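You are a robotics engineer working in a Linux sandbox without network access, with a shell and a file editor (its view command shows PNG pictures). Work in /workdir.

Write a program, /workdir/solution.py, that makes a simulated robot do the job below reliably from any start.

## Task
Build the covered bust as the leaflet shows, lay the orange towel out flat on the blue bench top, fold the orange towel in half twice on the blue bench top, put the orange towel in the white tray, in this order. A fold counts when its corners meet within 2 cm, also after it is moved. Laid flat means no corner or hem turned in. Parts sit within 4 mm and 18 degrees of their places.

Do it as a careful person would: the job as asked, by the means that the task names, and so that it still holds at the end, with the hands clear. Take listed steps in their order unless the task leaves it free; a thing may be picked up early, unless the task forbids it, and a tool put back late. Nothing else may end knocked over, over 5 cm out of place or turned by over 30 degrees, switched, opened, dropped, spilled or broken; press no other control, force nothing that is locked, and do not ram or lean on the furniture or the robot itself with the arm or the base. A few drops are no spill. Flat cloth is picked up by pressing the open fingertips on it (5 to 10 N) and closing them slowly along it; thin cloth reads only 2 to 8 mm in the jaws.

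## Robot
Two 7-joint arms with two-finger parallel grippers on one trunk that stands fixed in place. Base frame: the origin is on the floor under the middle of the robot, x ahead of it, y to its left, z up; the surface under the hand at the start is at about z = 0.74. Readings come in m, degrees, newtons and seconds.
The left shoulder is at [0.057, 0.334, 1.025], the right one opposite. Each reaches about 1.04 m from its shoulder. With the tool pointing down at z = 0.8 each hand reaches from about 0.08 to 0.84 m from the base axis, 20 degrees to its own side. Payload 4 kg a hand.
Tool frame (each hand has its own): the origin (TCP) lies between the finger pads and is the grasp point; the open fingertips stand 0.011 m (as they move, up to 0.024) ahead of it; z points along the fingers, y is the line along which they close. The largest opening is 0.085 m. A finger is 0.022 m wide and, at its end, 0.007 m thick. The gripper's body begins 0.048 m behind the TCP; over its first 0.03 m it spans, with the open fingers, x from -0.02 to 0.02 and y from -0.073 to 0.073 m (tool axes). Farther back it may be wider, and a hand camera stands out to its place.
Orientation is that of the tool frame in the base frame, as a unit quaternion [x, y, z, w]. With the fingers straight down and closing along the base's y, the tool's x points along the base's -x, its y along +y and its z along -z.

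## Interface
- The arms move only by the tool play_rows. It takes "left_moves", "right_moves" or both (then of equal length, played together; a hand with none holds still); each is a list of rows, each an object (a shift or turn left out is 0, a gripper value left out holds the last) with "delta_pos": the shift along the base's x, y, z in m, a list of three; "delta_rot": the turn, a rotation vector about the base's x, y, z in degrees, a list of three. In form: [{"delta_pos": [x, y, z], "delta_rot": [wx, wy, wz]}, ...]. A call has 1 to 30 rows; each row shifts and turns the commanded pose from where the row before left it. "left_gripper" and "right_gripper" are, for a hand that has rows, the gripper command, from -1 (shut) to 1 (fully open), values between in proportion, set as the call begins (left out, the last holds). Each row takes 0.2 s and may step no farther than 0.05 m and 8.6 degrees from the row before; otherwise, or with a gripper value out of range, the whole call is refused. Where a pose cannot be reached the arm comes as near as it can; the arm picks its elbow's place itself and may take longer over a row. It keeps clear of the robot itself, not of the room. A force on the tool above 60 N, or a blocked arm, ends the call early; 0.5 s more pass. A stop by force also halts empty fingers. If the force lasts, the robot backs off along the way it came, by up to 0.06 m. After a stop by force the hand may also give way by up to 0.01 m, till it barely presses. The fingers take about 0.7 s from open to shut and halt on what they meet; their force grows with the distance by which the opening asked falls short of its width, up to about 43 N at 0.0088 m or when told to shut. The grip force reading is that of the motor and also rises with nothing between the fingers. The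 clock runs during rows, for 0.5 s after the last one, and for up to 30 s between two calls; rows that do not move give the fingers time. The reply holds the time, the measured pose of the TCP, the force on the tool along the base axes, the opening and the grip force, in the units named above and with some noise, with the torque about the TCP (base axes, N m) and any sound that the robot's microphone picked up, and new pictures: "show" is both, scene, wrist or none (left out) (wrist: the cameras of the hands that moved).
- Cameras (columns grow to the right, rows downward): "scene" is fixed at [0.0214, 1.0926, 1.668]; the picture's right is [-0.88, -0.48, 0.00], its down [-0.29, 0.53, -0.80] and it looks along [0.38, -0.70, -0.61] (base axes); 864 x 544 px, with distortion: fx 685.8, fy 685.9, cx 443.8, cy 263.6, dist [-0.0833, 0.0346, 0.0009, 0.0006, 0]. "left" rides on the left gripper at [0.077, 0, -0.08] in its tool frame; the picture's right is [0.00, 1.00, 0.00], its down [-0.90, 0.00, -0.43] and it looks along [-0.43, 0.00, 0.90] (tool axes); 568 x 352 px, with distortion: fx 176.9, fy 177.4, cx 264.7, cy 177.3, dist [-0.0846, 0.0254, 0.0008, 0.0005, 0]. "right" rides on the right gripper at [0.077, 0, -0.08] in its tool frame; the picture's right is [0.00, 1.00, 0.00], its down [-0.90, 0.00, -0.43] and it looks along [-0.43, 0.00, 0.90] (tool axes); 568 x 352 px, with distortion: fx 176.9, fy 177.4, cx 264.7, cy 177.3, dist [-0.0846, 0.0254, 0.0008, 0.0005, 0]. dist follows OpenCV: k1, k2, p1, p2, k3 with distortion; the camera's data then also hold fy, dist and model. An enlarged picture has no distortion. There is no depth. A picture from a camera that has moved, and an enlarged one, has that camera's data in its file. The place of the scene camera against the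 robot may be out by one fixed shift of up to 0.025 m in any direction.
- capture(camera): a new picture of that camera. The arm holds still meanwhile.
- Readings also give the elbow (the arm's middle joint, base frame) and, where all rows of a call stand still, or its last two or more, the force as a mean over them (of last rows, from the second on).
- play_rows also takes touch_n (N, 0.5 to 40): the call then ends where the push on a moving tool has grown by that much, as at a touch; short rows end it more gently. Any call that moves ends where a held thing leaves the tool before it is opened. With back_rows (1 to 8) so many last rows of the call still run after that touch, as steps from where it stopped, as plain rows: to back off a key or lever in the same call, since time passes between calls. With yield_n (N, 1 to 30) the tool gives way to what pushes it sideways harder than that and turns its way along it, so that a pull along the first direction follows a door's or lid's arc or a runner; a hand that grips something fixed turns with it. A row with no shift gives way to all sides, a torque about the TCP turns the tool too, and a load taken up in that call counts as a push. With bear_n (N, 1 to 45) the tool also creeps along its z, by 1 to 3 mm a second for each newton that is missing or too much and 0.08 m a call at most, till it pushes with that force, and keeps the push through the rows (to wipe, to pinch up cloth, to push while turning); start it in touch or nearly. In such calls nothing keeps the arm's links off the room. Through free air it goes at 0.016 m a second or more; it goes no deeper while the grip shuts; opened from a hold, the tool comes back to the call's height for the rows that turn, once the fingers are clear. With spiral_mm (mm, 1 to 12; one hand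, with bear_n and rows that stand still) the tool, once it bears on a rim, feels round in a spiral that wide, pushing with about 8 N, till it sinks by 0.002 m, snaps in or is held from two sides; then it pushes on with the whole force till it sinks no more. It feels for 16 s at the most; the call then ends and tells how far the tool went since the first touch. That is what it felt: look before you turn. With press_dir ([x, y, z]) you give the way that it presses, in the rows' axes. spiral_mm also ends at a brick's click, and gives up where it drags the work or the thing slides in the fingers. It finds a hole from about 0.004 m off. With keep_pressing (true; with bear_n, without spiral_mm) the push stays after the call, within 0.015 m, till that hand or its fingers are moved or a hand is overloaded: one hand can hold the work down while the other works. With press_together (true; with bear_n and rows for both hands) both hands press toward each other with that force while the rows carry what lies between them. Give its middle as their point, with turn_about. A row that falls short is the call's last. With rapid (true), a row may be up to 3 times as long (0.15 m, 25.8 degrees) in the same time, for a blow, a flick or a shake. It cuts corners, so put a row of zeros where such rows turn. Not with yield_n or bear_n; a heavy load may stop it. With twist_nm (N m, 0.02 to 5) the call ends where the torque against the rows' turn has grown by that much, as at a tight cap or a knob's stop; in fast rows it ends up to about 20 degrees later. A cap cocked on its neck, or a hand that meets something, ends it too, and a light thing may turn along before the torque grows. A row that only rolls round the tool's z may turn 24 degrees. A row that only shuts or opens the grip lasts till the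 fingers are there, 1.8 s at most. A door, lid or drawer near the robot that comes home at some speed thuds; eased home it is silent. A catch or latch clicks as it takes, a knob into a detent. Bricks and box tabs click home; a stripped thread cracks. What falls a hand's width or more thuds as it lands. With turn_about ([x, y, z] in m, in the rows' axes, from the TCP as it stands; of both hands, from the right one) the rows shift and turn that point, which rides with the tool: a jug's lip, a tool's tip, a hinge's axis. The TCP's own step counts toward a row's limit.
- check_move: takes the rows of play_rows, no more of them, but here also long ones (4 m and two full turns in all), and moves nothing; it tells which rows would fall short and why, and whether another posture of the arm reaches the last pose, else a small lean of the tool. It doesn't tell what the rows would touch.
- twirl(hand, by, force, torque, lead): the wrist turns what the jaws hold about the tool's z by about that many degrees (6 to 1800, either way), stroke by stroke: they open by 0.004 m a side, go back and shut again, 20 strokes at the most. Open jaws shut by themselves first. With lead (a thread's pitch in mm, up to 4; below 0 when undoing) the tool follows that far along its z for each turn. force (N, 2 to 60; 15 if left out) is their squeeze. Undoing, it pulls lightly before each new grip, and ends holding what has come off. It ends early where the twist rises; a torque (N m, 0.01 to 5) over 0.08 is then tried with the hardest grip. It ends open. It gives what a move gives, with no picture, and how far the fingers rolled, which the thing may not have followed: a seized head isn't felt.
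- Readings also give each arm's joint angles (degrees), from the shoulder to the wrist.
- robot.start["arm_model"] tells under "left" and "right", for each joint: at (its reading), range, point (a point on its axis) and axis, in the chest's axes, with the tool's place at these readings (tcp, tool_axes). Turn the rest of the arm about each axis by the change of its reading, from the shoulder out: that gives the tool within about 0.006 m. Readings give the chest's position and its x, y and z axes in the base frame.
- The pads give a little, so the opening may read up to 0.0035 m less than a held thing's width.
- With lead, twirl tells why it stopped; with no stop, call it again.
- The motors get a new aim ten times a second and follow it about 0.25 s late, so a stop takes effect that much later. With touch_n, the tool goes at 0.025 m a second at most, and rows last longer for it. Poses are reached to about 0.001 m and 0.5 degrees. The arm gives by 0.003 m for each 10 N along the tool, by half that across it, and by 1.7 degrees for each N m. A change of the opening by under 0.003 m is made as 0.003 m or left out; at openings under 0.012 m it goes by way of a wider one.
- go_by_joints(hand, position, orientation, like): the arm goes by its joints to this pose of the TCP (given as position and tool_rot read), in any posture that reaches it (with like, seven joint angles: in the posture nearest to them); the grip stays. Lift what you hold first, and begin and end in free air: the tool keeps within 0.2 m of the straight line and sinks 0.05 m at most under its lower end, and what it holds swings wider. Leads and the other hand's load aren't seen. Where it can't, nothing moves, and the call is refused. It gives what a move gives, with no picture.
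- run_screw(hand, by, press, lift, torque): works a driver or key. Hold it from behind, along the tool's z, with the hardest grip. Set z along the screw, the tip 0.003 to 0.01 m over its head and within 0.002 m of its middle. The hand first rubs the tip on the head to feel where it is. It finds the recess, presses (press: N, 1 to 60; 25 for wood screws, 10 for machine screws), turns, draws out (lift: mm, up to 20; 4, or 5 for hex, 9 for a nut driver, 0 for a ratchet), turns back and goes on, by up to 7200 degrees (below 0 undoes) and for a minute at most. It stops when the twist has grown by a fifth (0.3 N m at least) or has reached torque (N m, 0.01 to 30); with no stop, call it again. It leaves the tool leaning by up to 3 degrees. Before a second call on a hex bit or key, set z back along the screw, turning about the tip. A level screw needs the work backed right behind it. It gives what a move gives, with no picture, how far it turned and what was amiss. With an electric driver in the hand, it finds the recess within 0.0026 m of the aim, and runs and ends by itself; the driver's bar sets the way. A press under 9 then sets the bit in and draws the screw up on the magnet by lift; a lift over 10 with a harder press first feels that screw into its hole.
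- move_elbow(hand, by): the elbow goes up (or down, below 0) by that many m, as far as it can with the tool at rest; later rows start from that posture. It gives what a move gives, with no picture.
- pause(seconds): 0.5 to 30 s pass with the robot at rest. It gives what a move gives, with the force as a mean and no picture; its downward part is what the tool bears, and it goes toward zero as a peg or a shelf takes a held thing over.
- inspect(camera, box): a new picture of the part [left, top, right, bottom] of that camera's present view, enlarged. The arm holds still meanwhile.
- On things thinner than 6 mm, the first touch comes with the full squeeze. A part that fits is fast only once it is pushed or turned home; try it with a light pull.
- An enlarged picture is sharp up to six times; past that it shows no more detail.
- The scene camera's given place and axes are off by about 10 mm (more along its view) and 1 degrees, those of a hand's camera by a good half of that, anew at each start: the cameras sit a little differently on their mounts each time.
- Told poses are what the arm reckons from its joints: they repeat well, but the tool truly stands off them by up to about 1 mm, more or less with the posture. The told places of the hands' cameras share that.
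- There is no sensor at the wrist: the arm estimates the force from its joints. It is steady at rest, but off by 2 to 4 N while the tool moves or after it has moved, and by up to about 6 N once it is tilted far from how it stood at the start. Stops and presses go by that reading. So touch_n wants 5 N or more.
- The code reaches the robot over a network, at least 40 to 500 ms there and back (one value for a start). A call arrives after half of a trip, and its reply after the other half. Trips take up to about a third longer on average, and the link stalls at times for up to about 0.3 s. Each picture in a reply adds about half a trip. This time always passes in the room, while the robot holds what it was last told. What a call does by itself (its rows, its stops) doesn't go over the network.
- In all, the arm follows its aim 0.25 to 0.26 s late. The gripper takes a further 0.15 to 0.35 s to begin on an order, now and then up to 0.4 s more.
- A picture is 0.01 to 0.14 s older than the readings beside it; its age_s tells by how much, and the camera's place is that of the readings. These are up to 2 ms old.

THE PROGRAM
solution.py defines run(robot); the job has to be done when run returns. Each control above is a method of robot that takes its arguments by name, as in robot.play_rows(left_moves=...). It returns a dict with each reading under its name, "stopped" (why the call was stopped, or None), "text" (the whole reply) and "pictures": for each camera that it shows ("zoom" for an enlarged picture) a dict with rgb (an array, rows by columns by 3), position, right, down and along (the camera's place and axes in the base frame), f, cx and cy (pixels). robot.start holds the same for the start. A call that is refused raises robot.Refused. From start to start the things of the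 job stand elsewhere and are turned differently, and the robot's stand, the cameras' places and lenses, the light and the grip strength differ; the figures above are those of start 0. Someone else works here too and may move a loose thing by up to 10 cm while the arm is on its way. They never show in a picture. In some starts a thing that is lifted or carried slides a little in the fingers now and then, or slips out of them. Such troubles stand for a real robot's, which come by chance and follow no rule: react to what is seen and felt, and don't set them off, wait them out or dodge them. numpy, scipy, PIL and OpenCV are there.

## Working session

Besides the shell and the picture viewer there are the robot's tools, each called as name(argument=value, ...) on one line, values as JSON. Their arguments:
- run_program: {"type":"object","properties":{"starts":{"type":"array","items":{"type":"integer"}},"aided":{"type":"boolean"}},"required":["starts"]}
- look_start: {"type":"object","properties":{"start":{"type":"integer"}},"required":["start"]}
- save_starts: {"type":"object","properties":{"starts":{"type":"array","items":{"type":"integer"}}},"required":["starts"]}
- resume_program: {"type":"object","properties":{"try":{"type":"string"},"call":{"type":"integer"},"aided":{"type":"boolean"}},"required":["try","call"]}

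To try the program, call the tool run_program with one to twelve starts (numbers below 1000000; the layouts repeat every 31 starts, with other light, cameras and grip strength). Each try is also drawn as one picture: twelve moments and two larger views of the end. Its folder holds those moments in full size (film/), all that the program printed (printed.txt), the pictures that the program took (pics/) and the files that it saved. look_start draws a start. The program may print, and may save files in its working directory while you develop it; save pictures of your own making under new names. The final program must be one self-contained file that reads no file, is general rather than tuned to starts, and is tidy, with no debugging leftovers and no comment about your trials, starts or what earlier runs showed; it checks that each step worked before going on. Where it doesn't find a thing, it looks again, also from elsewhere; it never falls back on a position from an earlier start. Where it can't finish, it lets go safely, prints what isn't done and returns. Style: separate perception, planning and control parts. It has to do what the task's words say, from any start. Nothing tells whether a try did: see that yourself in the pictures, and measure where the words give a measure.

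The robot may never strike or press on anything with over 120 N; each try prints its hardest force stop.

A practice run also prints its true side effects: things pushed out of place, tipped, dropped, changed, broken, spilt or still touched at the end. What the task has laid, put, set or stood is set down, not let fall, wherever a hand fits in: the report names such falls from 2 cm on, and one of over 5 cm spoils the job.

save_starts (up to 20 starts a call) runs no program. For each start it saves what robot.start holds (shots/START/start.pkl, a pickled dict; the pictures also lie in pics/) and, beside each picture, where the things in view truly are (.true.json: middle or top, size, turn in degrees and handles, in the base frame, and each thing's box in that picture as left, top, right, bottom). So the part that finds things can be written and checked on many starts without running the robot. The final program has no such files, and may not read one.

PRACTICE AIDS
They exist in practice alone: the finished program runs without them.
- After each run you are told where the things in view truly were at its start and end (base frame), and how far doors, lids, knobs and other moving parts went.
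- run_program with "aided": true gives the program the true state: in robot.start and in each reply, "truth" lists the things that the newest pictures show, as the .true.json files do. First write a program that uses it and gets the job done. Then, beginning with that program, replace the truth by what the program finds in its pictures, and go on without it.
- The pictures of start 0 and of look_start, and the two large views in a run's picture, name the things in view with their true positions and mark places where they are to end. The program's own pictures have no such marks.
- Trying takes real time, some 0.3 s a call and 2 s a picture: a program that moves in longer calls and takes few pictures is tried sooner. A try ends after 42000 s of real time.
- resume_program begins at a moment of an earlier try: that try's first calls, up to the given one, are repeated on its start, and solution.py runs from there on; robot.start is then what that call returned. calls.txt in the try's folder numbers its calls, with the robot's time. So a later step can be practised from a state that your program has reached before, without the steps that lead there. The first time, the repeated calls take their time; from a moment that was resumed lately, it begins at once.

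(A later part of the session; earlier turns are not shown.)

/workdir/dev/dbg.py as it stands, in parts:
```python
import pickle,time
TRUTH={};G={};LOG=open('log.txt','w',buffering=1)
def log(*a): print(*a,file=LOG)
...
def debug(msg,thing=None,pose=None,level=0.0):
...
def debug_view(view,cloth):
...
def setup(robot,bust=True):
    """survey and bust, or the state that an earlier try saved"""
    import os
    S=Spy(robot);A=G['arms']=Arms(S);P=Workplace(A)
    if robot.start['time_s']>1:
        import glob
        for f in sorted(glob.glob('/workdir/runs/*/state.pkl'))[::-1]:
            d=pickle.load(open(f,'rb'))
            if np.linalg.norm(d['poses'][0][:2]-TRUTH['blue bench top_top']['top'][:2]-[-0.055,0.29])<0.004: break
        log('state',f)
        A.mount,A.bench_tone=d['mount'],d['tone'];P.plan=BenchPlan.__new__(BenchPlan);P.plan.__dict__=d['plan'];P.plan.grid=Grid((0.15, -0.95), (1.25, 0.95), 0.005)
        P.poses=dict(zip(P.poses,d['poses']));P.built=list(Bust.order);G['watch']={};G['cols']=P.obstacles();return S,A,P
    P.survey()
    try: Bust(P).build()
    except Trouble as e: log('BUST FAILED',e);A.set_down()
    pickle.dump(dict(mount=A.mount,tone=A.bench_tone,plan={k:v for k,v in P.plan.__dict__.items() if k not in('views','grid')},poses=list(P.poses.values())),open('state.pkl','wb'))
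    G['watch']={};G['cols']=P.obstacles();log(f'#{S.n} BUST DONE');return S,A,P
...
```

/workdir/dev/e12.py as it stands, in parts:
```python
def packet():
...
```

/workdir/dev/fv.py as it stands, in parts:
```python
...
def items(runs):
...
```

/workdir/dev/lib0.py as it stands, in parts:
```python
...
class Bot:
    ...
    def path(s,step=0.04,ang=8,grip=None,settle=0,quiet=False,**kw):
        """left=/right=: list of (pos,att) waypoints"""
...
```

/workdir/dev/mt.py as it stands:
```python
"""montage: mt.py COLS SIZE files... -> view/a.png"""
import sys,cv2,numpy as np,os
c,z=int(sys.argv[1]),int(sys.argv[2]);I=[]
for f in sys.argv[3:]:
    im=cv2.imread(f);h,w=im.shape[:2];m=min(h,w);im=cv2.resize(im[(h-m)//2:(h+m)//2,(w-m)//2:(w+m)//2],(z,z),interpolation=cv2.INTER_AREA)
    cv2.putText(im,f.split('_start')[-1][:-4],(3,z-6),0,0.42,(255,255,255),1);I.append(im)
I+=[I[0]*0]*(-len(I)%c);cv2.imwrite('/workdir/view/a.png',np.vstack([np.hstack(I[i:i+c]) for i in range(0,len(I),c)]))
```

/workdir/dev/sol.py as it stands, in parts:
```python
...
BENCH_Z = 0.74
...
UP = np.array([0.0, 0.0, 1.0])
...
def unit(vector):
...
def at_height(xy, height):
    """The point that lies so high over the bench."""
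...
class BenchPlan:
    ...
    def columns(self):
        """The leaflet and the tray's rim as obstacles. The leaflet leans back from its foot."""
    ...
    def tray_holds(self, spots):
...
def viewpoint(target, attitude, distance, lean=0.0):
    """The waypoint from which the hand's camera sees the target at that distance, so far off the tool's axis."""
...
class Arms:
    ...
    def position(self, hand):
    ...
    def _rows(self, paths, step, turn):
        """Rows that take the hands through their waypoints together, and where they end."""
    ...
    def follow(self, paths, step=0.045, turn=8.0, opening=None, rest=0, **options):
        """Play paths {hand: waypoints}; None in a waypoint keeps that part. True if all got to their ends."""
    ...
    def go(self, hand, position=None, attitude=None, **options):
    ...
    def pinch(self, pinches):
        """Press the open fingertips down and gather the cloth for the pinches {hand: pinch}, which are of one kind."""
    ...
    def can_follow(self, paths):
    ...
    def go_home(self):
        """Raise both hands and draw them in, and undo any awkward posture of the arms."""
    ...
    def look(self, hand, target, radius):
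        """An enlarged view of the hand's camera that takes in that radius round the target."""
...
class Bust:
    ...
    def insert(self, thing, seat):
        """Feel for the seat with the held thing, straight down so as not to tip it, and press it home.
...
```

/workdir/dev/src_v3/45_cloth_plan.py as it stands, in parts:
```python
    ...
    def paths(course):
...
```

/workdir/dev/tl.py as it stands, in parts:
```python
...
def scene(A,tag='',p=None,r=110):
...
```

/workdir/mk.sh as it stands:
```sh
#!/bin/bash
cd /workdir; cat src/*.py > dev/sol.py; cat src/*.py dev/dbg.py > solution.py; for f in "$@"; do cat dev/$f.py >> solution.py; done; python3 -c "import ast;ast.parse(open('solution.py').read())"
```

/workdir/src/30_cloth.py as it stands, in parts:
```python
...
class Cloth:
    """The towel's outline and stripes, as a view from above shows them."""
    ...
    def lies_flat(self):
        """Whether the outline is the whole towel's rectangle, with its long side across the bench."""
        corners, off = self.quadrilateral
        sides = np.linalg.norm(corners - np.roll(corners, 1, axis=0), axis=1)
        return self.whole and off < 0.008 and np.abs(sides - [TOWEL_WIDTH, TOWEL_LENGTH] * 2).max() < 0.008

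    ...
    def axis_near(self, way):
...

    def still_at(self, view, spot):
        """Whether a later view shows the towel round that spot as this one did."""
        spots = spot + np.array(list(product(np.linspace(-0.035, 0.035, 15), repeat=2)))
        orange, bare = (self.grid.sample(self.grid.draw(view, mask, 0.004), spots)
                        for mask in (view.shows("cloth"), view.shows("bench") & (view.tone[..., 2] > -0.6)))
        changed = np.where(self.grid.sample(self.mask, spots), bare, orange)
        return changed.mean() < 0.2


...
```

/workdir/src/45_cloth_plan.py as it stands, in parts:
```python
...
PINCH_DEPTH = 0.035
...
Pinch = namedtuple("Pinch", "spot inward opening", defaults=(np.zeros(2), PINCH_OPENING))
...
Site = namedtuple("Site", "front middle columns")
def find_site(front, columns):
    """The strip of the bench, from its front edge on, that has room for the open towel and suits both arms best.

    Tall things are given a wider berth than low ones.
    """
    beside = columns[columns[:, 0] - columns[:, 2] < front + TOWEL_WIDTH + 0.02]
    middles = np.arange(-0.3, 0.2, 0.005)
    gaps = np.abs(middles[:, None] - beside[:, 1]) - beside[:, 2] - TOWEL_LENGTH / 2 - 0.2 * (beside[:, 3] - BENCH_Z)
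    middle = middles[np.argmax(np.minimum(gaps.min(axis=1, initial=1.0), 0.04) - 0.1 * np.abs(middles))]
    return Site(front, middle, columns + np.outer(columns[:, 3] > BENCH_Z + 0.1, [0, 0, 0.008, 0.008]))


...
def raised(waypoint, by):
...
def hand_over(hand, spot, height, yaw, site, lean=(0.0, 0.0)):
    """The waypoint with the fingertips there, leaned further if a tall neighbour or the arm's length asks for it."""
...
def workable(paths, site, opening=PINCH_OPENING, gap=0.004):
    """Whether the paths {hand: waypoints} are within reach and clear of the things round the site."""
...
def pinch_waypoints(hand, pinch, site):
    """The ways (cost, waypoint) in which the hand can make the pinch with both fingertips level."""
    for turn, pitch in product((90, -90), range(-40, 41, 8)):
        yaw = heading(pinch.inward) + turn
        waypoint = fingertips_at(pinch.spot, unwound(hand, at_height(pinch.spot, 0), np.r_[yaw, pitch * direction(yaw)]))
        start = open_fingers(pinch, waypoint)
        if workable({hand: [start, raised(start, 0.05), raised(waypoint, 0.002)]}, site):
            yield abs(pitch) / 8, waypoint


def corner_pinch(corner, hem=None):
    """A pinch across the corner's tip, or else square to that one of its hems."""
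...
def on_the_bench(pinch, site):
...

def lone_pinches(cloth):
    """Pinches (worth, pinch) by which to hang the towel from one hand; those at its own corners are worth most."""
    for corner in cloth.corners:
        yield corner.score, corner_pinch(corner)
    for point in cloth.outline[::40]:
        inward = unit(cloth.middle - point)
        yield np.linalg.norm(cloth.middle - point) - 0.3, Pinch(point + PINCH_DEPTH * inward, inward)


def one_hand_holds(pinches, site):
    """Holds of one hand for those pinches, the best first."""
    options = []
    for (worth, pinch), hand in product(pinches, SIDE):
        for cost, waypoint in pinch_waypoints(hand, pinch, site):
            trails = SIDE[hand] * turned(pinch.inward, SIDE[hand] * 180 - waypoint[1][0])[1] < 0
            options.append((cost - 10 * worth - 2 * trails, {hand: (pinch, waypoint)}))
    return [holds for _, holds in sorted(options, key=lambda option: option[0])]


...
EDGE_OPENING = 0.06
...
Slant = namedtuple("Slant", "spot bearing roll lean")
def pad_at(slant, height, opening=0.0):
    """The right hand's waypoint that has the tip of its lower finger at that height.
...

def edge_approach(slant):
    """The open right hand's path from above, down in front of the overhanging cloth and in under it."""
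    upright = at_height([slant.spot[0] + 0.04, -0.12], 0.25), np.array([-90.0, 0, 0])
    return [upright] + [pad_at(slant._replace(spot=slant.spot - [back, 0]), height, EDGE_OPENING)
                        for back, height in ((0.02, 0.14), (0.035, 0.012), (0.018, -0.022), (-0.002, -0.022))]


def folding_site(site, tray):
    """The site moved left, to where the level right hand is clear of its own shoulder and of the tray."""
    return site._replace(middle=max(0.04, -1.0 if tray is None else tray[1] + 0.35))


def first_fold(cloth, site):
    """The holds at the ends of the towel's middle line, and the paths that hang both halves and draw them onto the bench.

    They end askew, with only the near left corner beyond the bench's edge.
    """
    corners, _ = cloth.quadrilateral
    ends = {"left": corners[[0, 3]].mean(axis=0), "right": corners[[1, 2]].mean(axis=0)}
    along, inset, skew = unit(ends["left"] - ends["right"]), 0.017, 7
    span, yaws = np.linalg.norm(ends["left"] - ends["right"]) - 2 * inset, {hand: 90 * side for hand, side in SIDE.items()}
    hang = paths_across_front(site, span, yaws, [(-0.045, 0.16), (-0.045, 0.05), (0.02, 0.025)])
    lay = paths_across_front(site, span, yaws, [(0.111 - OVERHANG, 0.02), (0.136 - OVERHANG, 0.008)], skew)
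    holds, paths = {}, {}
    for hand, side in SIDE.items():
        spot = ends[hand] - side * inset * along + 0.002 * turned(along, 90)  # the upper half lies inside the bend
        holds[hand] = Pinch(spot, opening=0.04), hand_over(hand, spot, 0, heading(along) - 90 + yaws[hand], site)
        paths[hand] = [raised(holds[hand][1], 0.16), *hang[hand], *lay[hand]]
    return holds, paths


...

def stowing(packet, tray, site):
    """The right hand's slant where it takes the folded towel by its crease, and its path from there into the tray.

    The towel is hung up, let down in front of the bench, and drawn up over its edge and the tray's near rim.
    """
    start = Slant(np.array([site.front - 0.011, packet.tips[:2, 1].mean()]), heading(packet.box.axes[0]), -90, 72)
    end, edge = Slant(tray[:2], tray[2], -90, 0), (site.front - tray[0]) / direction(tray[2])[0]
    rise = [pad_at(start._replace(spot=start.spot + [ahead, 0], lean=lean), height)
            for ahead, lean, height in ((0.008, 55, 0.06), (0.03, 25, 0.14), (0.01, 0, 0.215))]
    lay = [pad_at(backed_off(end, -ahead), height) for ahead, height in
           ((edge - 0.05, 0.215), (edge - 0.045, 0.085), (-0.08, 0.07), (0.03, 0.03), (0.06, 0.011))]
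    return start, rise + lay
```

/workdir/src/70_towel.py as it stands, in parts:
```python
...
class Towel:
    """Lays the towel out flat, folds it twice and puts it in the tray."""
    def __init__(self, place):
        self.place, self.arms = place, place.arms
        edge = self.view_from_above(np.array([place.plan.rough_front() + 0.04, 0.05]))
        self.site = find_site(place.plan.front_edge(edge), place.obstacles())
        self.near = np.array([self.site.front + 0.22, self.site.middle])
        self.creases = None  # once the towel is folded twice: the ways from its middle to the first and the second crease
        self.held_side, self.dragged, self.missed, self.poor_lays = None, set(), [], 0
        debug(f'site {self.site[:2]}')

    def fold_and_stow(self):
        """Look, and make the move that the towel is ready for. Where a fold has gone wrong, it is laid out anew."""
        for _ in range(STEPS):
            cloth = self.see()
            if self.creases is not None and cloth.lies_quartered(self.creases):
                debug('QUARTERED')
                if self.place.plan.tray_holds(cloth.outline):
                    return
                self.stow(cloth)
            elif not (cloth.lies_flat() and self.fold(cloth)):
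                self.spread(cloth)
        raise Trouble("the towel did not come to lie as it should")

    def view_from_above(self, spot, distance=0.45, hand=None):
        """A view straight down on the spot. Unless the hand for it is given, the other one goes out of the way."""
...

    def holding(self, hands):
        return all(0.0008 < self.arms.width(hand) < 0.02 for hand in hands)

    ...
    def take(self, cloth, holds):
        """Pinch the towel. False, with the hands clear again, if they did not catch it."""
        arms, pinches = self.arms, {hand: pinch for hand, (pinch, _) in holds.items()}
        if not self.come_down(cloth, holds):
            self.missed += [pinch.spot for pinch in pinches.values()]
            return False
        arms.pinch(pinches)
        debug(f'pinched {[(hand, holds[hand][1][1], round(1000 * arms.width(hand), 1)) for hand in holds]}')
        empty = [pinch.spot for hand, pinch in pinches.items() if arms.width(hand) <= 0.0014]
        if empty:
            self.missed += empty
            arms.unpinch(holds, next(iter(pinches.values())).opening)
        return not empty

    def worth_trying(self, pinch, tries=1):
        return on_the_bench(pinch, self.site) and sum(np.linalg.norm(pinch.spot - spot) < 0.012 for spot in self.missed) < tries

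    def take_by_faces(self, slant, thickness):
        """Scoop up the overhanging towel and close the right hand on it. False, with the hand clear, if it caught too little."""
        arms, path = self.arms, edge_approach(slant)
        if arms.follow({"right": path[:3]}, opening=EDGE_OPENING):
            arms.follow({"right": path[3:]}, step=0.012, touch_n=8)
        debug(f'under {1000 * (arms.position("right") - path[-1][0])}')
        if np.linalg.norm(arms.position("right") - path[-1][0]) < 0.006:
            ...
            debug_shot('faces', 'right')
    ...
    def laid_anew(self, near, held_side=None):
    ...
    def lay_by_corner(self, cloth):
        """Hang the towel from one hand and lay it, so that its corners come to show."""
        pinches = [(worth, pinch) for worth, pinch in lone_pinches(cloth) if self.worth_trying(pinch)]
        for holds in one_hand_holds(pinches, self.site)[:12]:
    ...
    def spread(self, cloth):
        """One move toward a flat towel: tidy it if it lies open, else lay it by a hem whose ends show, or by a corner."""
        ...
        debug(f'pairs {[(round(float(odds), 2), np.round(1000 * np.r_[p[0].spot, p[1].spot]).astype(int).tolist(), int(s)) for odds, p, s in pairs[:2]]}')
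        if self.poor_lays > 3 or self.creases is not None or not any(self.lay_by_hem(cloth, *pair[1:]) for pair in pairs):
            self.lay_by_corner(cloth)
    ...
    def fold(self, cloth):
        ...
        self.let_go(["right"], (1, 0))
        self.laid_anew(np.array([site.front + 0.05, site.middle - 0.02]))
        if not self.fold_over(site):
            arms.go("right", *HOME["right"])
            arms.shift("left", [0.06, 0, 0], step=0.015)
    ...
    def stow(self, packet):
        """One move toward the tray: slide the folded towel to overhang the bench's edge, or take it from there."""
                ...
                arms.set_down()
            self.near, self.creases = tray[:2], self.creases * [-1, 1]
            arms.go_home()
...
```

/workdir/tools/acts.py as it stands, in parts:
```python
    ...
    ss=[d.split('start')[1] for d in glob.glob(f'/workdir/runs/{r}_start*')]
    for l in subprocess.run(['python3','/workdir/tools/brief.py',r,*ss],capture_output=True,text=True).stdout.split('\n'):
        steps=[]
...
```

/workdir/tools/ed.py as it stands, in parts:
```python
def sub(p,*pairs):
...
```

```bash
cd /workdir; for s in 35 55 58; do echo == $s; grep -n -B2 -A1 "MOVED.*tray" runs/108_start$s/log.txt | cut -c1-210 | grep -v "^--" | head -24; done; echo; grep -E "pinched|pairs" runs/108_start38/log.txt | cut -c1-170 | head -24
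```

```text
== 35
75-#375 t582 pinched [('right', array([-242.7,   -0. ,    0. ]), 2.5)] | w 85.3 F [-0.6, 0.1, -1.9] j7 90
76-#379 t600 trailed right True 0.0025 | w 85.3 F [-2.2, -0.3, -1.7] j7 101
77:  MOVED #381 white tray [ 0. -3.  0.] (array([ 350.2,  390.3, 1090.2]), array([90.,  0.,  0.])) (array([ 548.5, -282.5,  827.5]), array([-180.,    0.,   -0.]))
78-#383 t607 VIEW3 [[506, 53, 1], [557, 81, 8], [606, -54, 11], [546, -298, 1]] open 0.5 top 28 area 0.49 whole True misfit 75 sides [ 97.5 441.6 306.4 240.3]
111-#521 t918 VIEW11 [[460, -211, 1], [485, -271, 13], [523, 20, 19], [605, 1, 2]] open 0.38 top 67 area 0.39 whole True misfit 18 sides [112.5 375.9 121.3 334.6]
112-#521 t918 pairs [(0.23, [547, -281, 590, -52], 0), (0.15, [496, -221, 560, -34], 0)] | w 85.0 F [-0.8, 1.1, -1.8] j7 91
113:  MOVED #526 white tray [-22.  11.   0.] (array([608. , -53.7, 771.5]), array([262.,   0.,  -0.])) (array([ 565.9, -288. ,  773.5]), array([-114.,   -0.,    0.]))
114:  MOVED #528 white tray [-7.  4.  0.] (array([605.1, -54.2, 764.7]), array([262.,  -0.,  -0.])) (array([ 562.3, -287. ,  772.7]), array([-114.,    1.,   -0.]))
115:  MOVED #529 white tray [-5.  2.  0.] (array([600.9, -53.8, 765.4]), array([262.,   0.,  -0.])) (array([ 556.2, -284.4,  772.4]), array([-114.,    1.,   -0.]))
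116-#531 t935 pinched [('left', array([262.4,  -0. ,  -0. ]), 2.9), ('right', array([-114.,   -0.,   -0.]), 31.0)] | w 2.9 F [-0.4, -0.2, 6.9] j7 -98
139-#638 t1169 pinched [('right', array([-170.,   -0.,   -0.]), 2.2)] | w 85.3 F [1.8, -0.8, -2.3] j7 90
140-#642 t1186 trailed right True 0.0 | w 85.3 F [0.9, -1.1, -1.7] j7 102
141:  MOVED #644 white tray [  1. -15.   0.] (array([ 348.9,  391.4, 1090. ]), array([90., -0., -0.])) (array([ 548.5, -281.3,  825.9]), array([-180.,   -0.,    0.]))
142-#646 t1193 VIEW18 [[473, 138, 16], [671, 66, 9], [564, -262, 1], [573, -129, 1]] open 0.59 top 26 area 0.59 whole True misfit 35 sides [237.9 151.3 332.9 393.4]
== 55
66-#148 t225 pinched [('right', array([-212.8,   -0. ,    0. ]), 2.3)] | w 85.1 F [1.8, -0.6, -0.2] j7 90
67-#152 t242 trailed right True 0.0023 | w 85.1 F [0.9, 0.0, -2.3] j7 125
68:  MOVED #154 white tray [ 0. -2.  0.] (array([ 296.5,  497.5, 1089.6]), array([90., -0., -0.])) (array([ 548. , -180.5,  824.5]), array([-180.,    0.,   -0.]))
69-#156 t251 VIEW2 [[426, 129, 1], [569, 223, 3], [562, 46, 4], [549, -206, 2]] open 0.62 top 33 area 0.63 whole True misfit 40 sides [188.3 409.5 322.2 205.1]
159-#548 t1046 VIEW24 [[626, -199, 1], [504, -70, 19], [554, 153, 1], [628, 104, 1]] open 0.59 top 29 area 0.60 whole True misfit 97 sides [171.7 251.6 283.8 418.6]
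160-#548 t1046 pairs [(0.52, [690, 124, 635, -186], 0), (0.27, [589, 138, 577, -5], 0)] | w 85.1 F [0.9, 2.3, 1.1] j7 -38
161:  MOVED #552 white tray [-10.   6.   0.] (array([708.4, 124.2, 771.3]), array([272.,   0.,  -0.])) (array([ 657.3, -185.7,  781.8]), array([-105.,   -2.,   -8.]))
162:  MOVED #553 white tray [-8.  1.  0.] (array([709.4, 124.2, 763.8]), array([272.,  -0.,   0.])) (array([ 656.5, -187.8,  771.3]), array([-105.,   -1.,   -8.]))
163:  MOVED #554 white tray [-7. -3.  0.] (array([705.3, 123.7, 764.7]), array([272.,  -0.,  -0.])) (array([ 649.2, -185.7,  768.2]), array([-105.,   -2.,   -8.]))
164:  MOVED #555 white tray [ 1. -3.  0.] (array([700.6, 123.5, 765.3]), array([272.,  -0.,   0.])) (array([ 647.1, -185.3,  766.9]), array([-105.,   -2.,   -8.]))
165-#557 t1060 pinched [('left', array([272.,   0.,  -0.]), 6.8), ('right', array([-105.1,   -2.1,   -7.7]), 7.6)] | w 6.8 F [1.5, 1.2, 8.3] j7 -104
== 58
144-#281 t539 VIEW3 [[488, -169, 1], [446, -349, 3], [287, -18, -11], [537, 79, 5]] open 0.67 top 37 area 0.67 whole True misfit 69 sides [305.1 439.7 404.4 123.5]
145-#281 t539 pairs [(0.37, [463, -318, 365, -117], 0), (0.36, [537, 43, 328, -35], 1)] | w 85.3 F [0.0, 3.2, -0.3] j7 90
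146:  MOVED #285 white tray [13. 14.  0.] (array([ 346.4, -124.1,  771. ]), array([113.,  -0.,  -0.])) (array([ 449.5, -327.1,  779.7]), array([-226.,    6.,   -6.]))
147:  MOVED #287 white tray [3. 4. 0.] (array([ 352. , -122.5,  764.8]), array([113.,   1.,   0.])) (array([ 449.9, -324.5,  773.9]), array([-226.,    6.,   -6.]))
148:  MOVED #288 white tray [ 1. -8.  0.] (array([ 356.4, -121. ,  765.7]), array([114.,   0.,   0.])) (array([ 453.5, -321.5,  772.1]), array([-226.,    6.,   -6.]))
149-#290 t557 pinched [('left', array([113.4,  -0. ,   0. ]), 2.7), ('right', array([-225.9,    5.6,   -5.7]), 0.8)] | w 2.7 F [-1.2, 1.4, 6.8] j7 0
161-#347 t686 dragged from side 3 [array([  0.8, -39. ])] | w 84.8 F [0.4, 0.8, -0.7] j7 91
162-#349 t691 VIEW7 [[634, -343, 3], [373, -340, 4], [362, 28, 1], [633, 27, 1]] open 0.98 top 12 area 0.99 whole True misfit 9 sides [272.3 375.9 262.3 379.6]
163:  MOVED #355 white tray [ 1. -2.  0.] (array([645.7,  18.3, 812.7]), array([90., -0., -0.])) (array([ 645.7, -337.6,  811.3]), array([-90.,   0.,   0.]))
164-#355 t705 dragged from side 0 [array([24.9,  4.3]), array([25.1, -3.7])] | w 12.4 F [0.2, 1.4, -1.5] j7 64
167-#366 t728 pinched [('left', array([89.8,  0. ,  0. ]), 2.4), ('right', array([-270.2,    0. ,    0. ]), 2.7)] | w 2.4 F [-0.6, 2.4, 7.5] j7 43
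168-#370 t737 stretched 0.346 | w 2.4 F [0.8, -4.2, 0.2] j7 48
169:  MOVED #371 white tray [ 1. -4.  0.] (array([533.6,  11.3, 784.2]), array([90., -0., -0.])) (array([ 534.5, -330.4,  786.3]), array([-270.,   -0.,    0.]))
170-#372 t746 laid inward [ 1. -0.] outward (1, 0) True | w 2.4 F [0.3, 0.6, 1.5] j7 52

#139 t264 pairs [] | w 85.1 F [1.2, -0.1, 0.6] j7 -55
#149 t281 pinched [('left', array([123.3,  -0. ,   0. ]), 2.3)] | w 2.3 F [3.2, 1.1, 7.1] j7 3
#156 t304 pairs [(0.53, [486, -82, 377, 253], 0), (0.36, [486, -82, 391, 111], 0)] | w 85.1 F [1.4, 0.3, 2.0] j7 -57
#165 t323 pinched [('left', array([105.2,  -0. ,   0. ]), 2.0), ('right', array([-234.7,   -0. ,    0. ]), 2.3)] | w 2.0 F [0.4, 0.9, 5.5] j7 -5
#182 t369 pairs [] | w 85.1 F [1.8, 1.9, 0.9] j7 -59
#192 t388 pinched [('left', array([282.9,   0. ,  -0. ]), 0.0)] | w 0.0 F [0.8, -1.0, 3.6] j7 -152
#199 t401 pairs [] | w 85.1 F [0.3, 0.3, 0.0] j7 -47
#209 t419 pinched [('left', array([275.6,   0. ,  -0. ]), 0.0)] | w 0.0 F [3.1, -0.2, 4.9] j7 -142
#216 t432 pairs [(0.21, [496, 11, 494, 281], 0)] | w 85.1 F [1.7, 0.8, 0.8] j7 -48
#226 t450 pinched [('left', array([269.2,  -0. ,  -0. ]), 0.0)] | w 0.0 F [1.1, 1.0, 3.3] j7 -134
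#233 t463 pairs [(0.27, [516, 279, 493, 13], 0)] | w 85.1 F [0.7, 2.2, 0.0] j7 -47
#243 t482 pinched [('left', array([262.,  -0.,  -0.]), 0.0)] | w 0.0 F [2.3, 0.7, 5.4] j7 -126
#250 t494 pairs [(0.26, [489, 13, 541, 275], 0)] | w 84.8 F [2.0, 1.2, 1.6] j7 -47
#261 t516 pinched [('left', array([1.4, 0. , 0. ]), 1.3)] | w 1.3 F [1.1, -0.3, 8.2] j7 96
#269 t532 pairs [] | w 85.1 F [1.4, -0.6, 1.8] j7 -46
#279 t550 pinched [('left', array([256.9,   1.8,   7.8]), 0.0)] | w 0.0 F [-0.4, 2.1, 4.8] j7 -130
#286 t562 pairs [] | w 85.1 F [0.6, 0.5, 1.1] j7 -44
#296 t581 pinched [('left', array([74.1,  0. ,  0. ]), 0.0)] | w 0.0 F [-0.1, 0.5, 4.5] j7 40
#303 t594 pairs [] | w 84.8 F [2.1, -0.6, 1.2] j7 -44
#315 t616 pinched [('right', array([-216.4,   -6.4,    4.7]), 0.0)] | w 84.8 F [1.6, 1.0, 1.5] j7 62
#322 t630 pairs [] | w 84.8 F [0.9, 1.4, 1.3] j7 -44
#332 t649 pinched [('left', array([66.5,  0. ,  0. ]), 0.0)] | w 0.0 F [0.9, 0.9, 6.5] j7 50
#339 t662 pairs [] | w 85.1 F [1.9, 0.5, 0.3] j7 -43
#349 t682 pinched [('left', array([65.4,  0. ,  0. ]), 0.0)] | w 0.0 F [2.2, 0.6, 6.6] j7 52
```

```bash
cd /workdir; for s in 34 36; do echo == $s; grep -n -B3 -A1 "under" runs/108_start$s/log.txt | cut -c1-260 | grep -v "^--" | head -14; grep "site" runs/108_start$s/log.txt | cut -c1-100; done
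```

```text
== 34
133-#422 t786 VIEW18 [[341, 210, -16], [348, 212, -21], [383, -163, 1], [380, -150, 12]] open 0.49 top 22 PAIRS 17 area 0.48 whole True misfit 19 sides [120.5 378.9 146.6 364.6]
134-#422 t786 HALVED excess -7 [ 343.  207.  382. -158.] | w 2.7 F [-0.4, 0.0, 0.0] j7 30
135-  SHORT right hand out of reach, approached as far as the arm can: row 13 (row 13: the arm would meet the robot's body; short by 0.012 m and 8.0 degrees)
136:#424 t795 under [ -3.  -89.5 184.4] | w 2.7 F [-0.4, 0.8, -0.3] j7 30
137-#427 t803 VIEW19 [[341, 210, -16], [348, 212, -21], [383, -163, 1], [380, -150, 12]] open 0.49 top 22 PAIRS 17 area 0.48 whole True misfit 21 sides [120.1 379.2 146.7 367. ]
138-#427 t803 HALVED excess -6 [ 342.  206.  382. -157.] | w 2.7 F [-1.1, 1.0, 0.6] j7 30
139-  SHORT right hand out of reach, approached as far as the arm can: row 12 (row 12: the arm would meet the robot's body; short by 0.006 m and 4.0 degrees)
140:#429 t811 under [ -2.7 -94.1 184.8] | w 2.7 F [0.3, 1.4, -0.1] j7 30
141-#432 t819 VIEW20 [[341, 210, -16], [348, 212, -21], [383, -163, 1], [380, -150, 12]] open 0.49 top 22 PAIRS 17 area 0.48 whole True misfit 19 sides [120.3 379.6 146.9 364.4]
142-#432 t819 HALVED excess -6 [ 342.  205.  383. -160.] | w 2.7 F [0.5, 0.6, -1.1] j7 30
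143-  SHORT right hand out of reach, approached as far as the arm can: row 12 (row 12: the arm would meet the robot's body; short by 0.004 m and 3.0 degrees)
144:#434 t827 under [ -3.1 -92.2 185.2] | w 2.7 F [0.1, 0.0, -0.7] j7 30
145-#437 t835 VIEW21 [[341, 210, -16], [348, 212, -21], [383, -163, 1], [380, -150, 12]] open 0.49 top 22 PAIRS 17 area 0.48 whole True misfit 19 sides [120.8 379.5 146.3 364. ]
#148 t230 site (np.float64(0.36), np.float64(-0.12999999999999984)) | w 85.3 F [2.3, 0.5, -0.4] j7 -
== 36
129-#387 t702 pinched [('left', array([84.9,  0. ,  0. ]), 2.9), ('right', array([-95.1,   0. ,   0. ]), 3.2)] | w 2.9 F [0.8, 0.2, 6.1] j7 60
130-#398 t723 VIEW8 [[435, -163, 1], [429, -162, 1], [381, 210, 1], [385, 205, 0]] open 0.49 top 21 PAIRS 6 area 0.49 whole True misfit 11 sides [137.8 388.9 141.5 350.5]
131-#398 t723 HALVED excess 4 [ 381.5  211.   429.5 -158. ] | w 2.9 F [-0.5, -1.5, 1.0] j7 53
132:#402 t737 under [ 0.2 -0.3 -0.9] | w 2.9 F [-0.4, -1.7, 1.2] j7 53
133-#406 t743 by faces 2.6 | w 2.9 F [-0.6, -1.7, 1.2] j7 53
196-#682 t1349 VIEW26 [[433, -162, 1], [427, -155, 1], [387, 215, 6], [395, 206, 0]] open 0.5 top 25 PAIRS 13 area 0.50 whole True misfit 34 sides [134.5 378.7 141.8 372. ]
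197-#682 t1349 HALVED excess -0 [ 385.5  215.   428.5 -153. ] | w 2.6 F [-0.4, 0.9, 2.7] j7 74
198-  SHORT right hand out of reach, approached as far as the arm can: row 12 (row 12: the arm would meet the robot's body; short by 0.006 m and 4.0 degrees)
199:#684 t1357 under [ -1.9 -97.4 186. ] | w 2.6 F [-0.8, 1.6, 1.7] j7 74
200-#687 t1366 VIEW27 [[433, -162, 1], [427, -155, 1], [387, 215, 6], [395, 206, 0]] open 0.5 top 25 PAIRS 13 area 0.50 whole True misfit 28 sides [134.5 379.2 141.5 369.2]
201-#687 t1366 HALVED excess -0 [ 386.5  216.   430.5 -155. ] | w 2.6 F [-0.2, 1.0, 1.8] j7 74
202-  SHORT right hand out of reach, approached as far as the arm can: row 12 (row 12: the arm would meet the robot's body; short by 0.006 m and 4.0 degrees)
203:#689 t1375 under [ -2.1 -97.4 185.6] | w 2.6 F [1.0, 1.3, 1.4] j7 74
204-#692 t1383 VIEW28 [[433, -162, 1], [427, -155, 1], [387, 215, 6], [395, 206, 0]] open 0.5 top 25 PAIRS 13 area 0.50 whole True misfit 34 sides [135.2 378.8 140.7 371.5]
#282 t476 site (np.float64(0.40950000000000003), np.float64(-0.0799999999999998)) | w 85.1 F [0.2, -
```

```bash
cd /workdir; cat > /tmp/e1.py <<'EOF'
import sys;sys.path.insert(0,'/workdir/tools')
from ed import sub
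sub('src/45_cloth_plan.py',
 ('''    return Site(front, middle, columns + np.outer(columns[:, 3] > BENCH_Z + 0.1, [0, 0, 0.008, 0.008]))''',
  '''    return Site(front, middle, columns + [0, 0, 0.01, 0.008])'''),
 ('''        if workable({hand: [start, raised(start, 0.05), raised(waypoint, 0.002)]}, site):''',
  '''        if workable({hand: [start, raised(start, 0.05), raised(waypoint, 0.002)]}, site, pinch.opening):'''),
 (('def lone_pinches(cloth):','def one_hand_holds'),
  '''def lone_pinches(cloth, deeper):
    """Pinches (worth, pinch) by which to hang the towel from one hand; those at its own corners are worth most."""
    pinches = [(corner.score, corner_pinch(corner)) for corner in cloth.corners]
    for point in cloth.outline[::40]:
        inward = unit(cloth.middle - point)
        pinches.append((np.linalg.norm(cloth.middle - point) - 0.3, Pinch(point + PINCH_DEPTH * inward, inward)))
    return [(worth, Pinch(spot + 1.3 * deeper * inward, inward, opening + deeper)) for worth, (spot, inward, opening) in pinches]


'''),
 ('''unit(ends["left"] - ends["right"]), 0.017, 7''','''unit(ends["left"] - ends["right"]), 0.0105, 7'''),
 ('''    The towel is hung up, let down in front of the bench, and drawn up over its edge and the tray's near rim.''',
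  '''    The towel is hung up, turned half round, let down in front of the bench, and drawn up over its edge and the tray's near rim.'''),
 ('''Slant(tray[:2], tray[2], -90, 0)''','''Slant(tray[:2], tray[2], -270, 0)'''),
 ('''def stowing(packet, tray, site):''','''def low_viewpoint(spot):
    """The right hand's waypoint for a low view of the spot, toward the robot's left."""
    return viewpoint(at_height(spot, 0), [-270, 0, 45], 0.3, 12)


def stowing(packet, tray, site):'''),
)
sub('src/30_cloth.py',
 ('''off < 0.008 and np.abs(sides''','''off < 0.012 and np.abs(sides'''),
 ('''    def still_at(self, view, spot):''','''    def corner_height(self, creases, view):
        """How high the folded towel's corners stand, by how much farther off a low view over its first crease shows them."""
        side, end = (-self.axis_near(way) for way in creases)
        near, far = (((outline - view.origin[:2]) @ side)[(outline - self.middle) @ end > 0.04].max(initial=0.1)
                     for outline in (self.outline, Cloth(view, self.middle, self.height).outline))
        return (view.origin[2] - BENCH_Z - self.height) * (1 - near / far)

    def still_at(self, view, spot):'''))
sub('src/70_towel.py',
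 ('''        self.held_side, self.dragged, self.missed, self.poor_lays = None, set(), [], 0
''','''        self.held_side, self.dragged, self.missed, self.misses, self.poor_lays = None, set(), [], 0, 0
'''),
 ('''                if self.place.plan.tray_holds(cloth.outline):
                    return
                self.stow(cloth)
''','''                if not self.place.plan.tray_holds(cloth.outline):
                    self.stow(cloth)
                elif self.corners_lie_low(cloth):
                    return
                else:
                    self.spread(cloth)
'''),
 ('''    def holding(self, hands):''','''    def corners_lie_low(self, packet):
        spot = packet.middle - 0.06 * self.creases[0]
        self.arms.go("right", *low_viewpoint(spot), rest=1)
        view = self.arms.look("right", at_height(spot, 0), 0.14)
        debug_view(view, Cloth(view, packet.middle, packet.height))
        debug(f'corner height {1000 * packet.corner_height(self.creases, view):.0f}')
        return packet.corner_height(self.creases, view) < 0.03

    def holding(self, hands):'''),
 ('''        if empty:
            self.missed += empty
''','''        self.misses = self.misses + 1 if empty else 0
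        if empty:
            self.missed += empty
'''),
 ('''        return on_the_bench(pinch, self.site) and sum(np.linalg.norm(pinch.spot - spot) < 0.012 for spot in self.missed) < tries''',
  '''        apart = 0.012 * np.clip(self.misses, 1, 4)
        return on_the_bench(pinch, self.site) and sum(np.linalg.norm(pinch.spot - spot) < apart for spot in self.missed[-6:]) < tries'''),
 ('''in lone_pinches(cloth) if''','''in lone_pinches(cloth, 0.012 * np.clip(self.misses - 1, 0, 3)) if'''),
 ('''        if self.poor_lays > 3 or self.creases is not None or not any(''','''        if self.poor_lays > 3 or self.misses > 2 or not any('''),
 ('''        self.laid_anew(np.array([site.front + 0.05, site.middle - 0.02]))
''','''        self.laid_anew(np.array([site.front + 0.05, site.middle - 0.02]))
        self.poor_lays = 3  # no hem of a folded towel is worth laying it by
'''),
 ('''self.creases * [-1, 1]''','''-self.creases'''),
)
EOF
python3 /tmp/e1.py
cat > dev/d3.py <<'EOF'

STEPS=4
def run(robot):
    S,A,P=setup(robot);T=Towel(P)
    for E,y in ((0.36,0.2),(0.36,0.215),(0.41,0.21),(0.31,0.21),(0.46,0.21)):
        A.follow({'left':[hand_over('left',np.array([E+0.11,0.2]),0.1,97,T.site)]})
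        T.view_from_above(np.array([E+0.05,0.02]),0.42,'right')
        s=Slant(np.array([E-0.013,y]),30,90,72);p=edge_approach(s)
        var={'old':p,'via45':[pad_at(s._replace(spot=s.spot-[0.02,0.05],lean=40),0.2,0.06)]+p[1:],'via45b':[p[0],pad_at(s._replace(spot=s.spot-[0.02,0.03],lean=45),0.18,0.06)]+p[1:],
             'low':[(p[0][0]-[0,0,0.1],p[0][1])]+p[1:],'far':[(p[0][0]+[0.06,0.1,0],p[0][1])]+p[1:]}
        for k,q in var.items():
            rows,_=A._rows({'right':q},0.07,15);t=S.check_move(right_moves=rows['right'][:30])['text'];log(E,y,k,len(rows['right']),'OK' if 'short' not in t else t[:330])
    A.go_home()
    T.creases=np.eye(2);T.near=np.array([T.site.front+0.08,-0.06]);T.spread=lambda c:log('REJECTED')
    f=A.follow
    def fol(paths,**k):
        if len(paths.get('right',()))==8:
            for a,b in((0,3),(3,5),(5,6),(6,8)): ok=f({'right':paths['right'][a:b]},**k);scene(A,f'c{b}',r=75,p=A.position('right')-0.08*UP)
            return ok
        return f(paths,**k)
    A.follow=fol
    try: T.fold_and_stow();log('DONE')
    except Trouble as e: log(e)
    scene(A,'end',r=60,p=at_height(P.plan.tray,0.01))
EOF
./mk.sh x d3
```

```text
(no output)
```

resume_program(try="102_start1", call=247, aided=true)

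```text
start 1: the program ran to its end; ended at 470 s after 58 calls; force stops 0; side effects: none; picture: runs/109_start1/film.png
truly, at the start (base frame, m): walnut plinth middle [0.424, 0.153, 0.761], turned -116.0 degrees; grey bust neck middle [0.521, 0.388, 0.772], turned -122.0 degrees; grey bust head middle [0.532, 0.096, 0.773], turned 123.0 degrees; clear dust cover middle [0.708, 0.323, 0.825], turned -138.0 degrees; orange towel middle [0.571, -0.214, 0.759], its own corners [[0.532, -0.182, 0.741], [0.63, -0.111, 0.754], [0.62, -0.21, 0.769], [0.516, -0.348, 0.741]], 30% lying open; blue bench top top [0.72, -0.15, 0.74], turned -90.0 degrees; white tray top [0.56, -0.52, 0.744], turned -90.0 degrees; bust stand middle [0.665, 0.14, 0.757], turned -90.0 degrees; white tray middle [0.56, -0.52, 0.755], turned -90.0 degrees; leaflet middle [0.876, -0.218, 0.873], turned -78.0 degrees
truly, at the end (base frame, m): walnut plinth middle [0.666, 0.118, 0.781], turned -91.0 degrees; grey bust neck middle [0.666, 0.122, 0.814], turned -90.0 degrees; grey bust head middle [0.665, 0.148, 0.863], turned -90.0 degrees; clear dust cover middle [0.665, 0.138, 0.839], turned -137.0 degrees; orange towel middle [0.433, -0.067, 0.744], its own corners [[0.381, -0.161, 0.747], [0.378, -0.153, 0.746], [0.371, -0.164, 0.742], [0.371, -0.162, 0.741]], 27% lying open; blue bench top top [0.72, -0.15, 0.74], turned -90.0 degrees; white tray top [0.56, -0.523, 0.744], turned -90.0 degrees
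```

```bash
cd /workdir; cut -c1-420 runs/109_start1/log.txt
```

```text
state /workdir/runs/108_start32/state.pkl
#6 t432 site (np.float64(0.348), np.float64(-0.17999999999999988)) | w 85.3 F [0.1, 1.8, -1.0] j7 -49
0.36 0.2 old 26 OK
0.36 0.2 via45 28 OK
0.36 0.2 via45b 28 OK
0.36 0.2 low 26 OK
0.36 0.2 far 26 OK
0.36 0.215 old 26 OK
0.36 0.215 via45 28 OK
0.36 0.215 via45b 28 OK
0.36 0.215 low 26 OK
0.36 0.215 far 26 OK
0.41 0.21 old 26 OK
0.41 0.21 via45 28 OK
0.41 0.21 via45b 28 OK
0.41 0.21 low 26 OK
0.41 0.21 far 26 OK
0.31 0.21 old 26 right hand would fall short: row 25 (row 25: the arm would meet the robot's body; short by 0.029 m and 2.0 degrees; another posture of the arm reaches the last pose)
0.31 0.21 via45 28 OK
0.31 0.21 via45b 28 right hand would fall short: row 27 (row 27: the arm would meet the robot's body; short by 0.027 m and 2.0 degrees; another posture of the arm reaches the last pose)
0.31 0.21 low 26 right hand would fall short: row 25 (row 25: the arm would meet the robot's body; short by 0.027 m and 2.0 degrees; another posture of the arm reaches the last pose)
0.31 0.21 far 26 right hand would fall short: row 25 (row 25: the arm would meet the robot's body; short by 0.028 m and 2.0 degrees; another posture of the arm reaches the last pose)
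0.46 0.21 old 26 OK
0.46 0.21 via45 28 OK
0.46 0.21 via45b 28 OK
0.46 0.21 low 26 OK
0.46 0.21 far 26 OK
#51 t465 VIEW1 [[381, -161, 7], [378, -153, 6], [371, -164, 2], [371, -162, 1]] open 0.27 top 14 SPREAD 14 area 0.27 whole True misfit 7 sides [145.1 190.9 145.2 188.9]
REJECTED
#53 t466 VIEW2 [[381, -161, 7], [378, -153, 6], [371, -164, 2], [371, -162, 1]] open 0.27 top 14 SPREAD 14 area 0.27 whole True misfit 7 sides [147.4 190.9 144.5 189.3]
REJECTED
#55 t468 VIEW3 [[381, -161, 7], [378, -153, 6], [371, -164, 2], [371, -162, 1]] open 0.27 top 14 SPREAD 14 area 0.27 whole True misfit 8 sides [145.9 190.6 144.7 189.5]
REJECTED
#57 t469 VIEW4 [[381, -161, 7], [378, -153, 6], [371, -164, 2], [371, -162, 1]] open 0.27 top 14 SPREAD 14 area 0.27 whole True misfit 6 sides [147.4 191.3 144.1 188.7]
REJECTED
the towel did not come to lie as it should
#58 end [[381, -161, 7], [378, -153, 6], [371, -164, 2], [371, -162, 1]] open 0.27 top 14 w 85.3 85.3
```

```bash
cd /workdir; cat > /tmp/e1.py <<'EOF'
import sys;sys.path.insert(0,'/workdir/tools')
from ed import sub
sub('src/45_cloth_plan.py',
 (('def edge_approach(slant):','def folding_site'),
 '''def edge_approaches(slant):
    """The open right hand's paths from above, down in front of the overhanging cloth and in under it."""
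    descent = [pad_at(slant._replace(spot=slant.spot - [back, 0]), height, EDGE_OPENING)
               for back, height in ((0.02, 0.14), (0.035, 0.012), (0.018, -0.022), (-0.002, -0.022))]
    upright = at_height([slant.spot[0] + 0.04, -0.12], 0.25), np.array([-90.0, 0, 0])
    halfway = [pad_at(slant._replace(spot=slant.spot - [0.02, aside], lean=40), 0.2, EDGE_OPENING) for aside in (0.05, 0.12)]
    return [[via] + descent for via in (upright, *halfway)]


'''))
sub('src/70_towel.py',
 ('''        arms, path = self.arms, edge_approach(slant)
        if arms.follow({"right": path[:3]}, opening=EDGE_OPENING):
''','''        arms, paths = self.arms, edge_approaches(slant)
        path = next((path for path in paths if arms.can_follow({"right": path})), paths[0])
        debug(f'approach {[path is other for other in paths]} {arms.reading["right_joint angles"]}')
        if arms.follow({"right": path[:3]}, opening=EDGE_OPENING) or arms.follow({"right": path[1:3]}):
'''))
sub('dev/dbg.py',
 ("""sorted(glob.glob('/workdir/runs/*/state.pkl'))[::-1]""","""sorted(glob.glob(f'/workdir/runs/{STATE}/state.pkl'))[::-1]"""),
 ("TRUTH={};G={};","STATE='*';TRUTH={};G={};"))
EOF
python3 /tmp/e1.py; python3 - <<'EOF'
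s=open('/workdir/dev/d3.py').read()
a=s.index("    for E,y in");b=s.index("    T.creases=np.eye")
s=s[:a]+s[b:];s=s.replace("STEPS=4","STEPS=4;STATE='*_start1'")
open('/workdir/dev/d3.py','w').write(s)
EOF
./mk.sh x d3
```

```text
(no output)
```

resume_program(try="102_start1", call=247, aided=true)

```text
start 1: the program ran to its end; ended at 534 s after 53 calls; force stops 0; side effects: none; picture: runs/110_start1/film.png
truly, at the start (base frame, m): walnut plinth middle [0.424, 0.153, 0.761], turned -116.0 degrees; grey bust neck middle [0.521, 0.388, 0.772], turned -122.0 degrees; grey bust head middle [0.532, 0.096, 0.773], turned 123.0 degrees; clear dust cover middle [0.708, 0.323, 0.825], turned -138.0 degrees; orange towel middle [0.571, -0.214, 0.759], its own corners [[0.532, -0.182, 0.741], [0.63, -0.111, 0.754], [0.62, -0.21, 0.769], [0.516, -0.348, 0.741]], 30% lying open; blue bench top top [0.72, -0.15, 0.74], turned -90.0 degrees; white tray top [0.56, -0.52, 0.744], turned -90.0 degrees; bust stand middle [0.665, 0.14, 0.757], turned -90.0 degrees; white tray middle [0.56, -0.52, 0.755], turned -90.0 degrees; leaflet middle [0.876, -0.218, 0.873], turned -78.0 degrees
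truly, at the end (base frame, m): walnut plinth middle [0.666, 0.118, 0.781], turned -91.0 degrees; grey bust neck middle [0.666, 0.122, 0.814], turned -90.0 degrees; grey bust head middle [0.665, 0.148, 0.863], turned -90.0 degrees; clear dust cover middle [0.665, 0.138, 0.839], turned -137.0 degrees; orange towel middle [0.546, -0.516, 0.748], its own corners [[0.459, -0.443, 0.747], [0.452, -0.458, 0.749], [0.454, -0.454, 0.746], [0.458, -0.453, 0.745]], 27% lying open; blue bench top top [0.72, -0.15, 0.74], turned -90.0 degrees; white tray top [0.56, -0.523, 0.744], turned -90.0 degrees; white tray middle [0.56, -0.523, 0.755], turned -90.0 degrees
```

```bash
cd /workdir; d=$(ls -d runs/* | sort | tail -1); echo $d; cut -c1-220 $d/log.txt; python3 dev/mt.py 5 300 $d/x0*.png
```

```text
runs/110_start1
state /workdir/runs/106_start1/state.pkl
#6 t432 site (np.float64(0.359), np.float64(-0.17999999999999988)) | w 85.3 F [-0.6, 2.1, -1.2] j7 -50
#8 t436 VIEW1 [[381, -161, 7], [378, -153, 6], [371, -164, 2], [371, -162, 1]] open 0.27 top 14 SPREAD 14 area 0.26 whole True misfit 6 sides [143.4 186.8 140.5 184.4]
#8 t436 QUARTERED | w 85.3 F [-0.2, -0.5, 0.0] j7 91
#8 t436 SLIDE [55.5  1.8] 87 | w 85.3 F [-0.2, -0.5, 0.0] j7 91
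  STOP 448.3 stopped in row 3 (right hand): the held thing left the tool
#17 t452 VIEW2 [[580, -120, 6], [572, -123, 6], [582, -131, 2], [580, -130, 1]] open 0.27 top 13 SPREAD 13 area 0.25 whole True misfit 5 sides [183.6 139.8 186.2 140.7]
#17 t452 QUARTERED | w 85.3 F [-0.3, 1.1, 1.2] j7 92
#17 t452 SLIDE [-62.9  -4.1] 1 | w 85.3 F [-0.3, 1.1, 1.2] j7 92
  STOP 465.0 stopped in row 3 (right hand): the held thing left the tool
#26 t469 VIEW3 [[522, -121, 6], [515, -124, 6], [525, -132, 2], [523, -131, 1]] open 0.27 top 13 SPREAD 13 area 0.26 whole True misfit 6 sides [182.6 141.1 186.6 141. ]
#26 t469 QUARTERED | w 85.3 F [-0.3, 0.8, 0.2] j7 92
#28 t473 tray [ 560.  -522.5    0. ] [0.56, -0.523, 0.755] | w 85.3 F [0.0, 2.1, -0.2] j7 91
#28 t473 STOW | w 85.3 F [0.0, 2.1, -0.2] j7 91
#29 t473 approach [True, False, False] [-21.5, 16.3, 8.3, 78.7, -7.5, 76.5, 30.6] | w 85.3 F [0.0, 2.1, -0.2] j7 91
#31 t483 under [ 0.5 -0.6  0.7] | w 85.3 F [-0.1, 1.0, -0.6] j7 91
#35 t488 by faces 4.1 | w 85.3 F [-0.1, 1.0, -0.5] j7 91
#38 c3 [[374, -139, 48], [359, -126, 39], [351, -133, 39], [336, -124, 41]] open 0.06 top 229 w 85.3 3.7
#41 c5 [[305, -434, -79], [316, -456, -91], [323, -450, -92], [335, -461, -90]] open 0.07 top 98 w 85.3 3.7
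#43 c6 [[339, -442, -12], [336, -461, -19], [342, -456, -23], [344, -456, -21]] open 0.22 top 84 w 85.3 3.7
#45 c8 [[454, -444, 6], [449, -459, 9], [450, -454, 6], [455, -454, 5]] open 0.25 top 36 w 85.3 3.7
#52 t534 VIEW4 [[459, -443, 7], [452, -458, 9], [454, -454, 6], [458, -453, 5]] open 0.27 top 26 SPREAD 17 area 0.26 whole True misfit 9 sides [193.  143.1 183.6 135.5]
REJECTED
the towel did not come to lie as it should
#53 end [[459, -443, 7], [452, -458, 9], [454, -454, 6], [458, -453, 5]] open 0.27 top 26 w 85.3 85.3
```

```bash
cd /workdir; cp view/a.png view/b.png; python3 dev/pk.py 2 110 1:3 1:4
```

```text
(no output)
```

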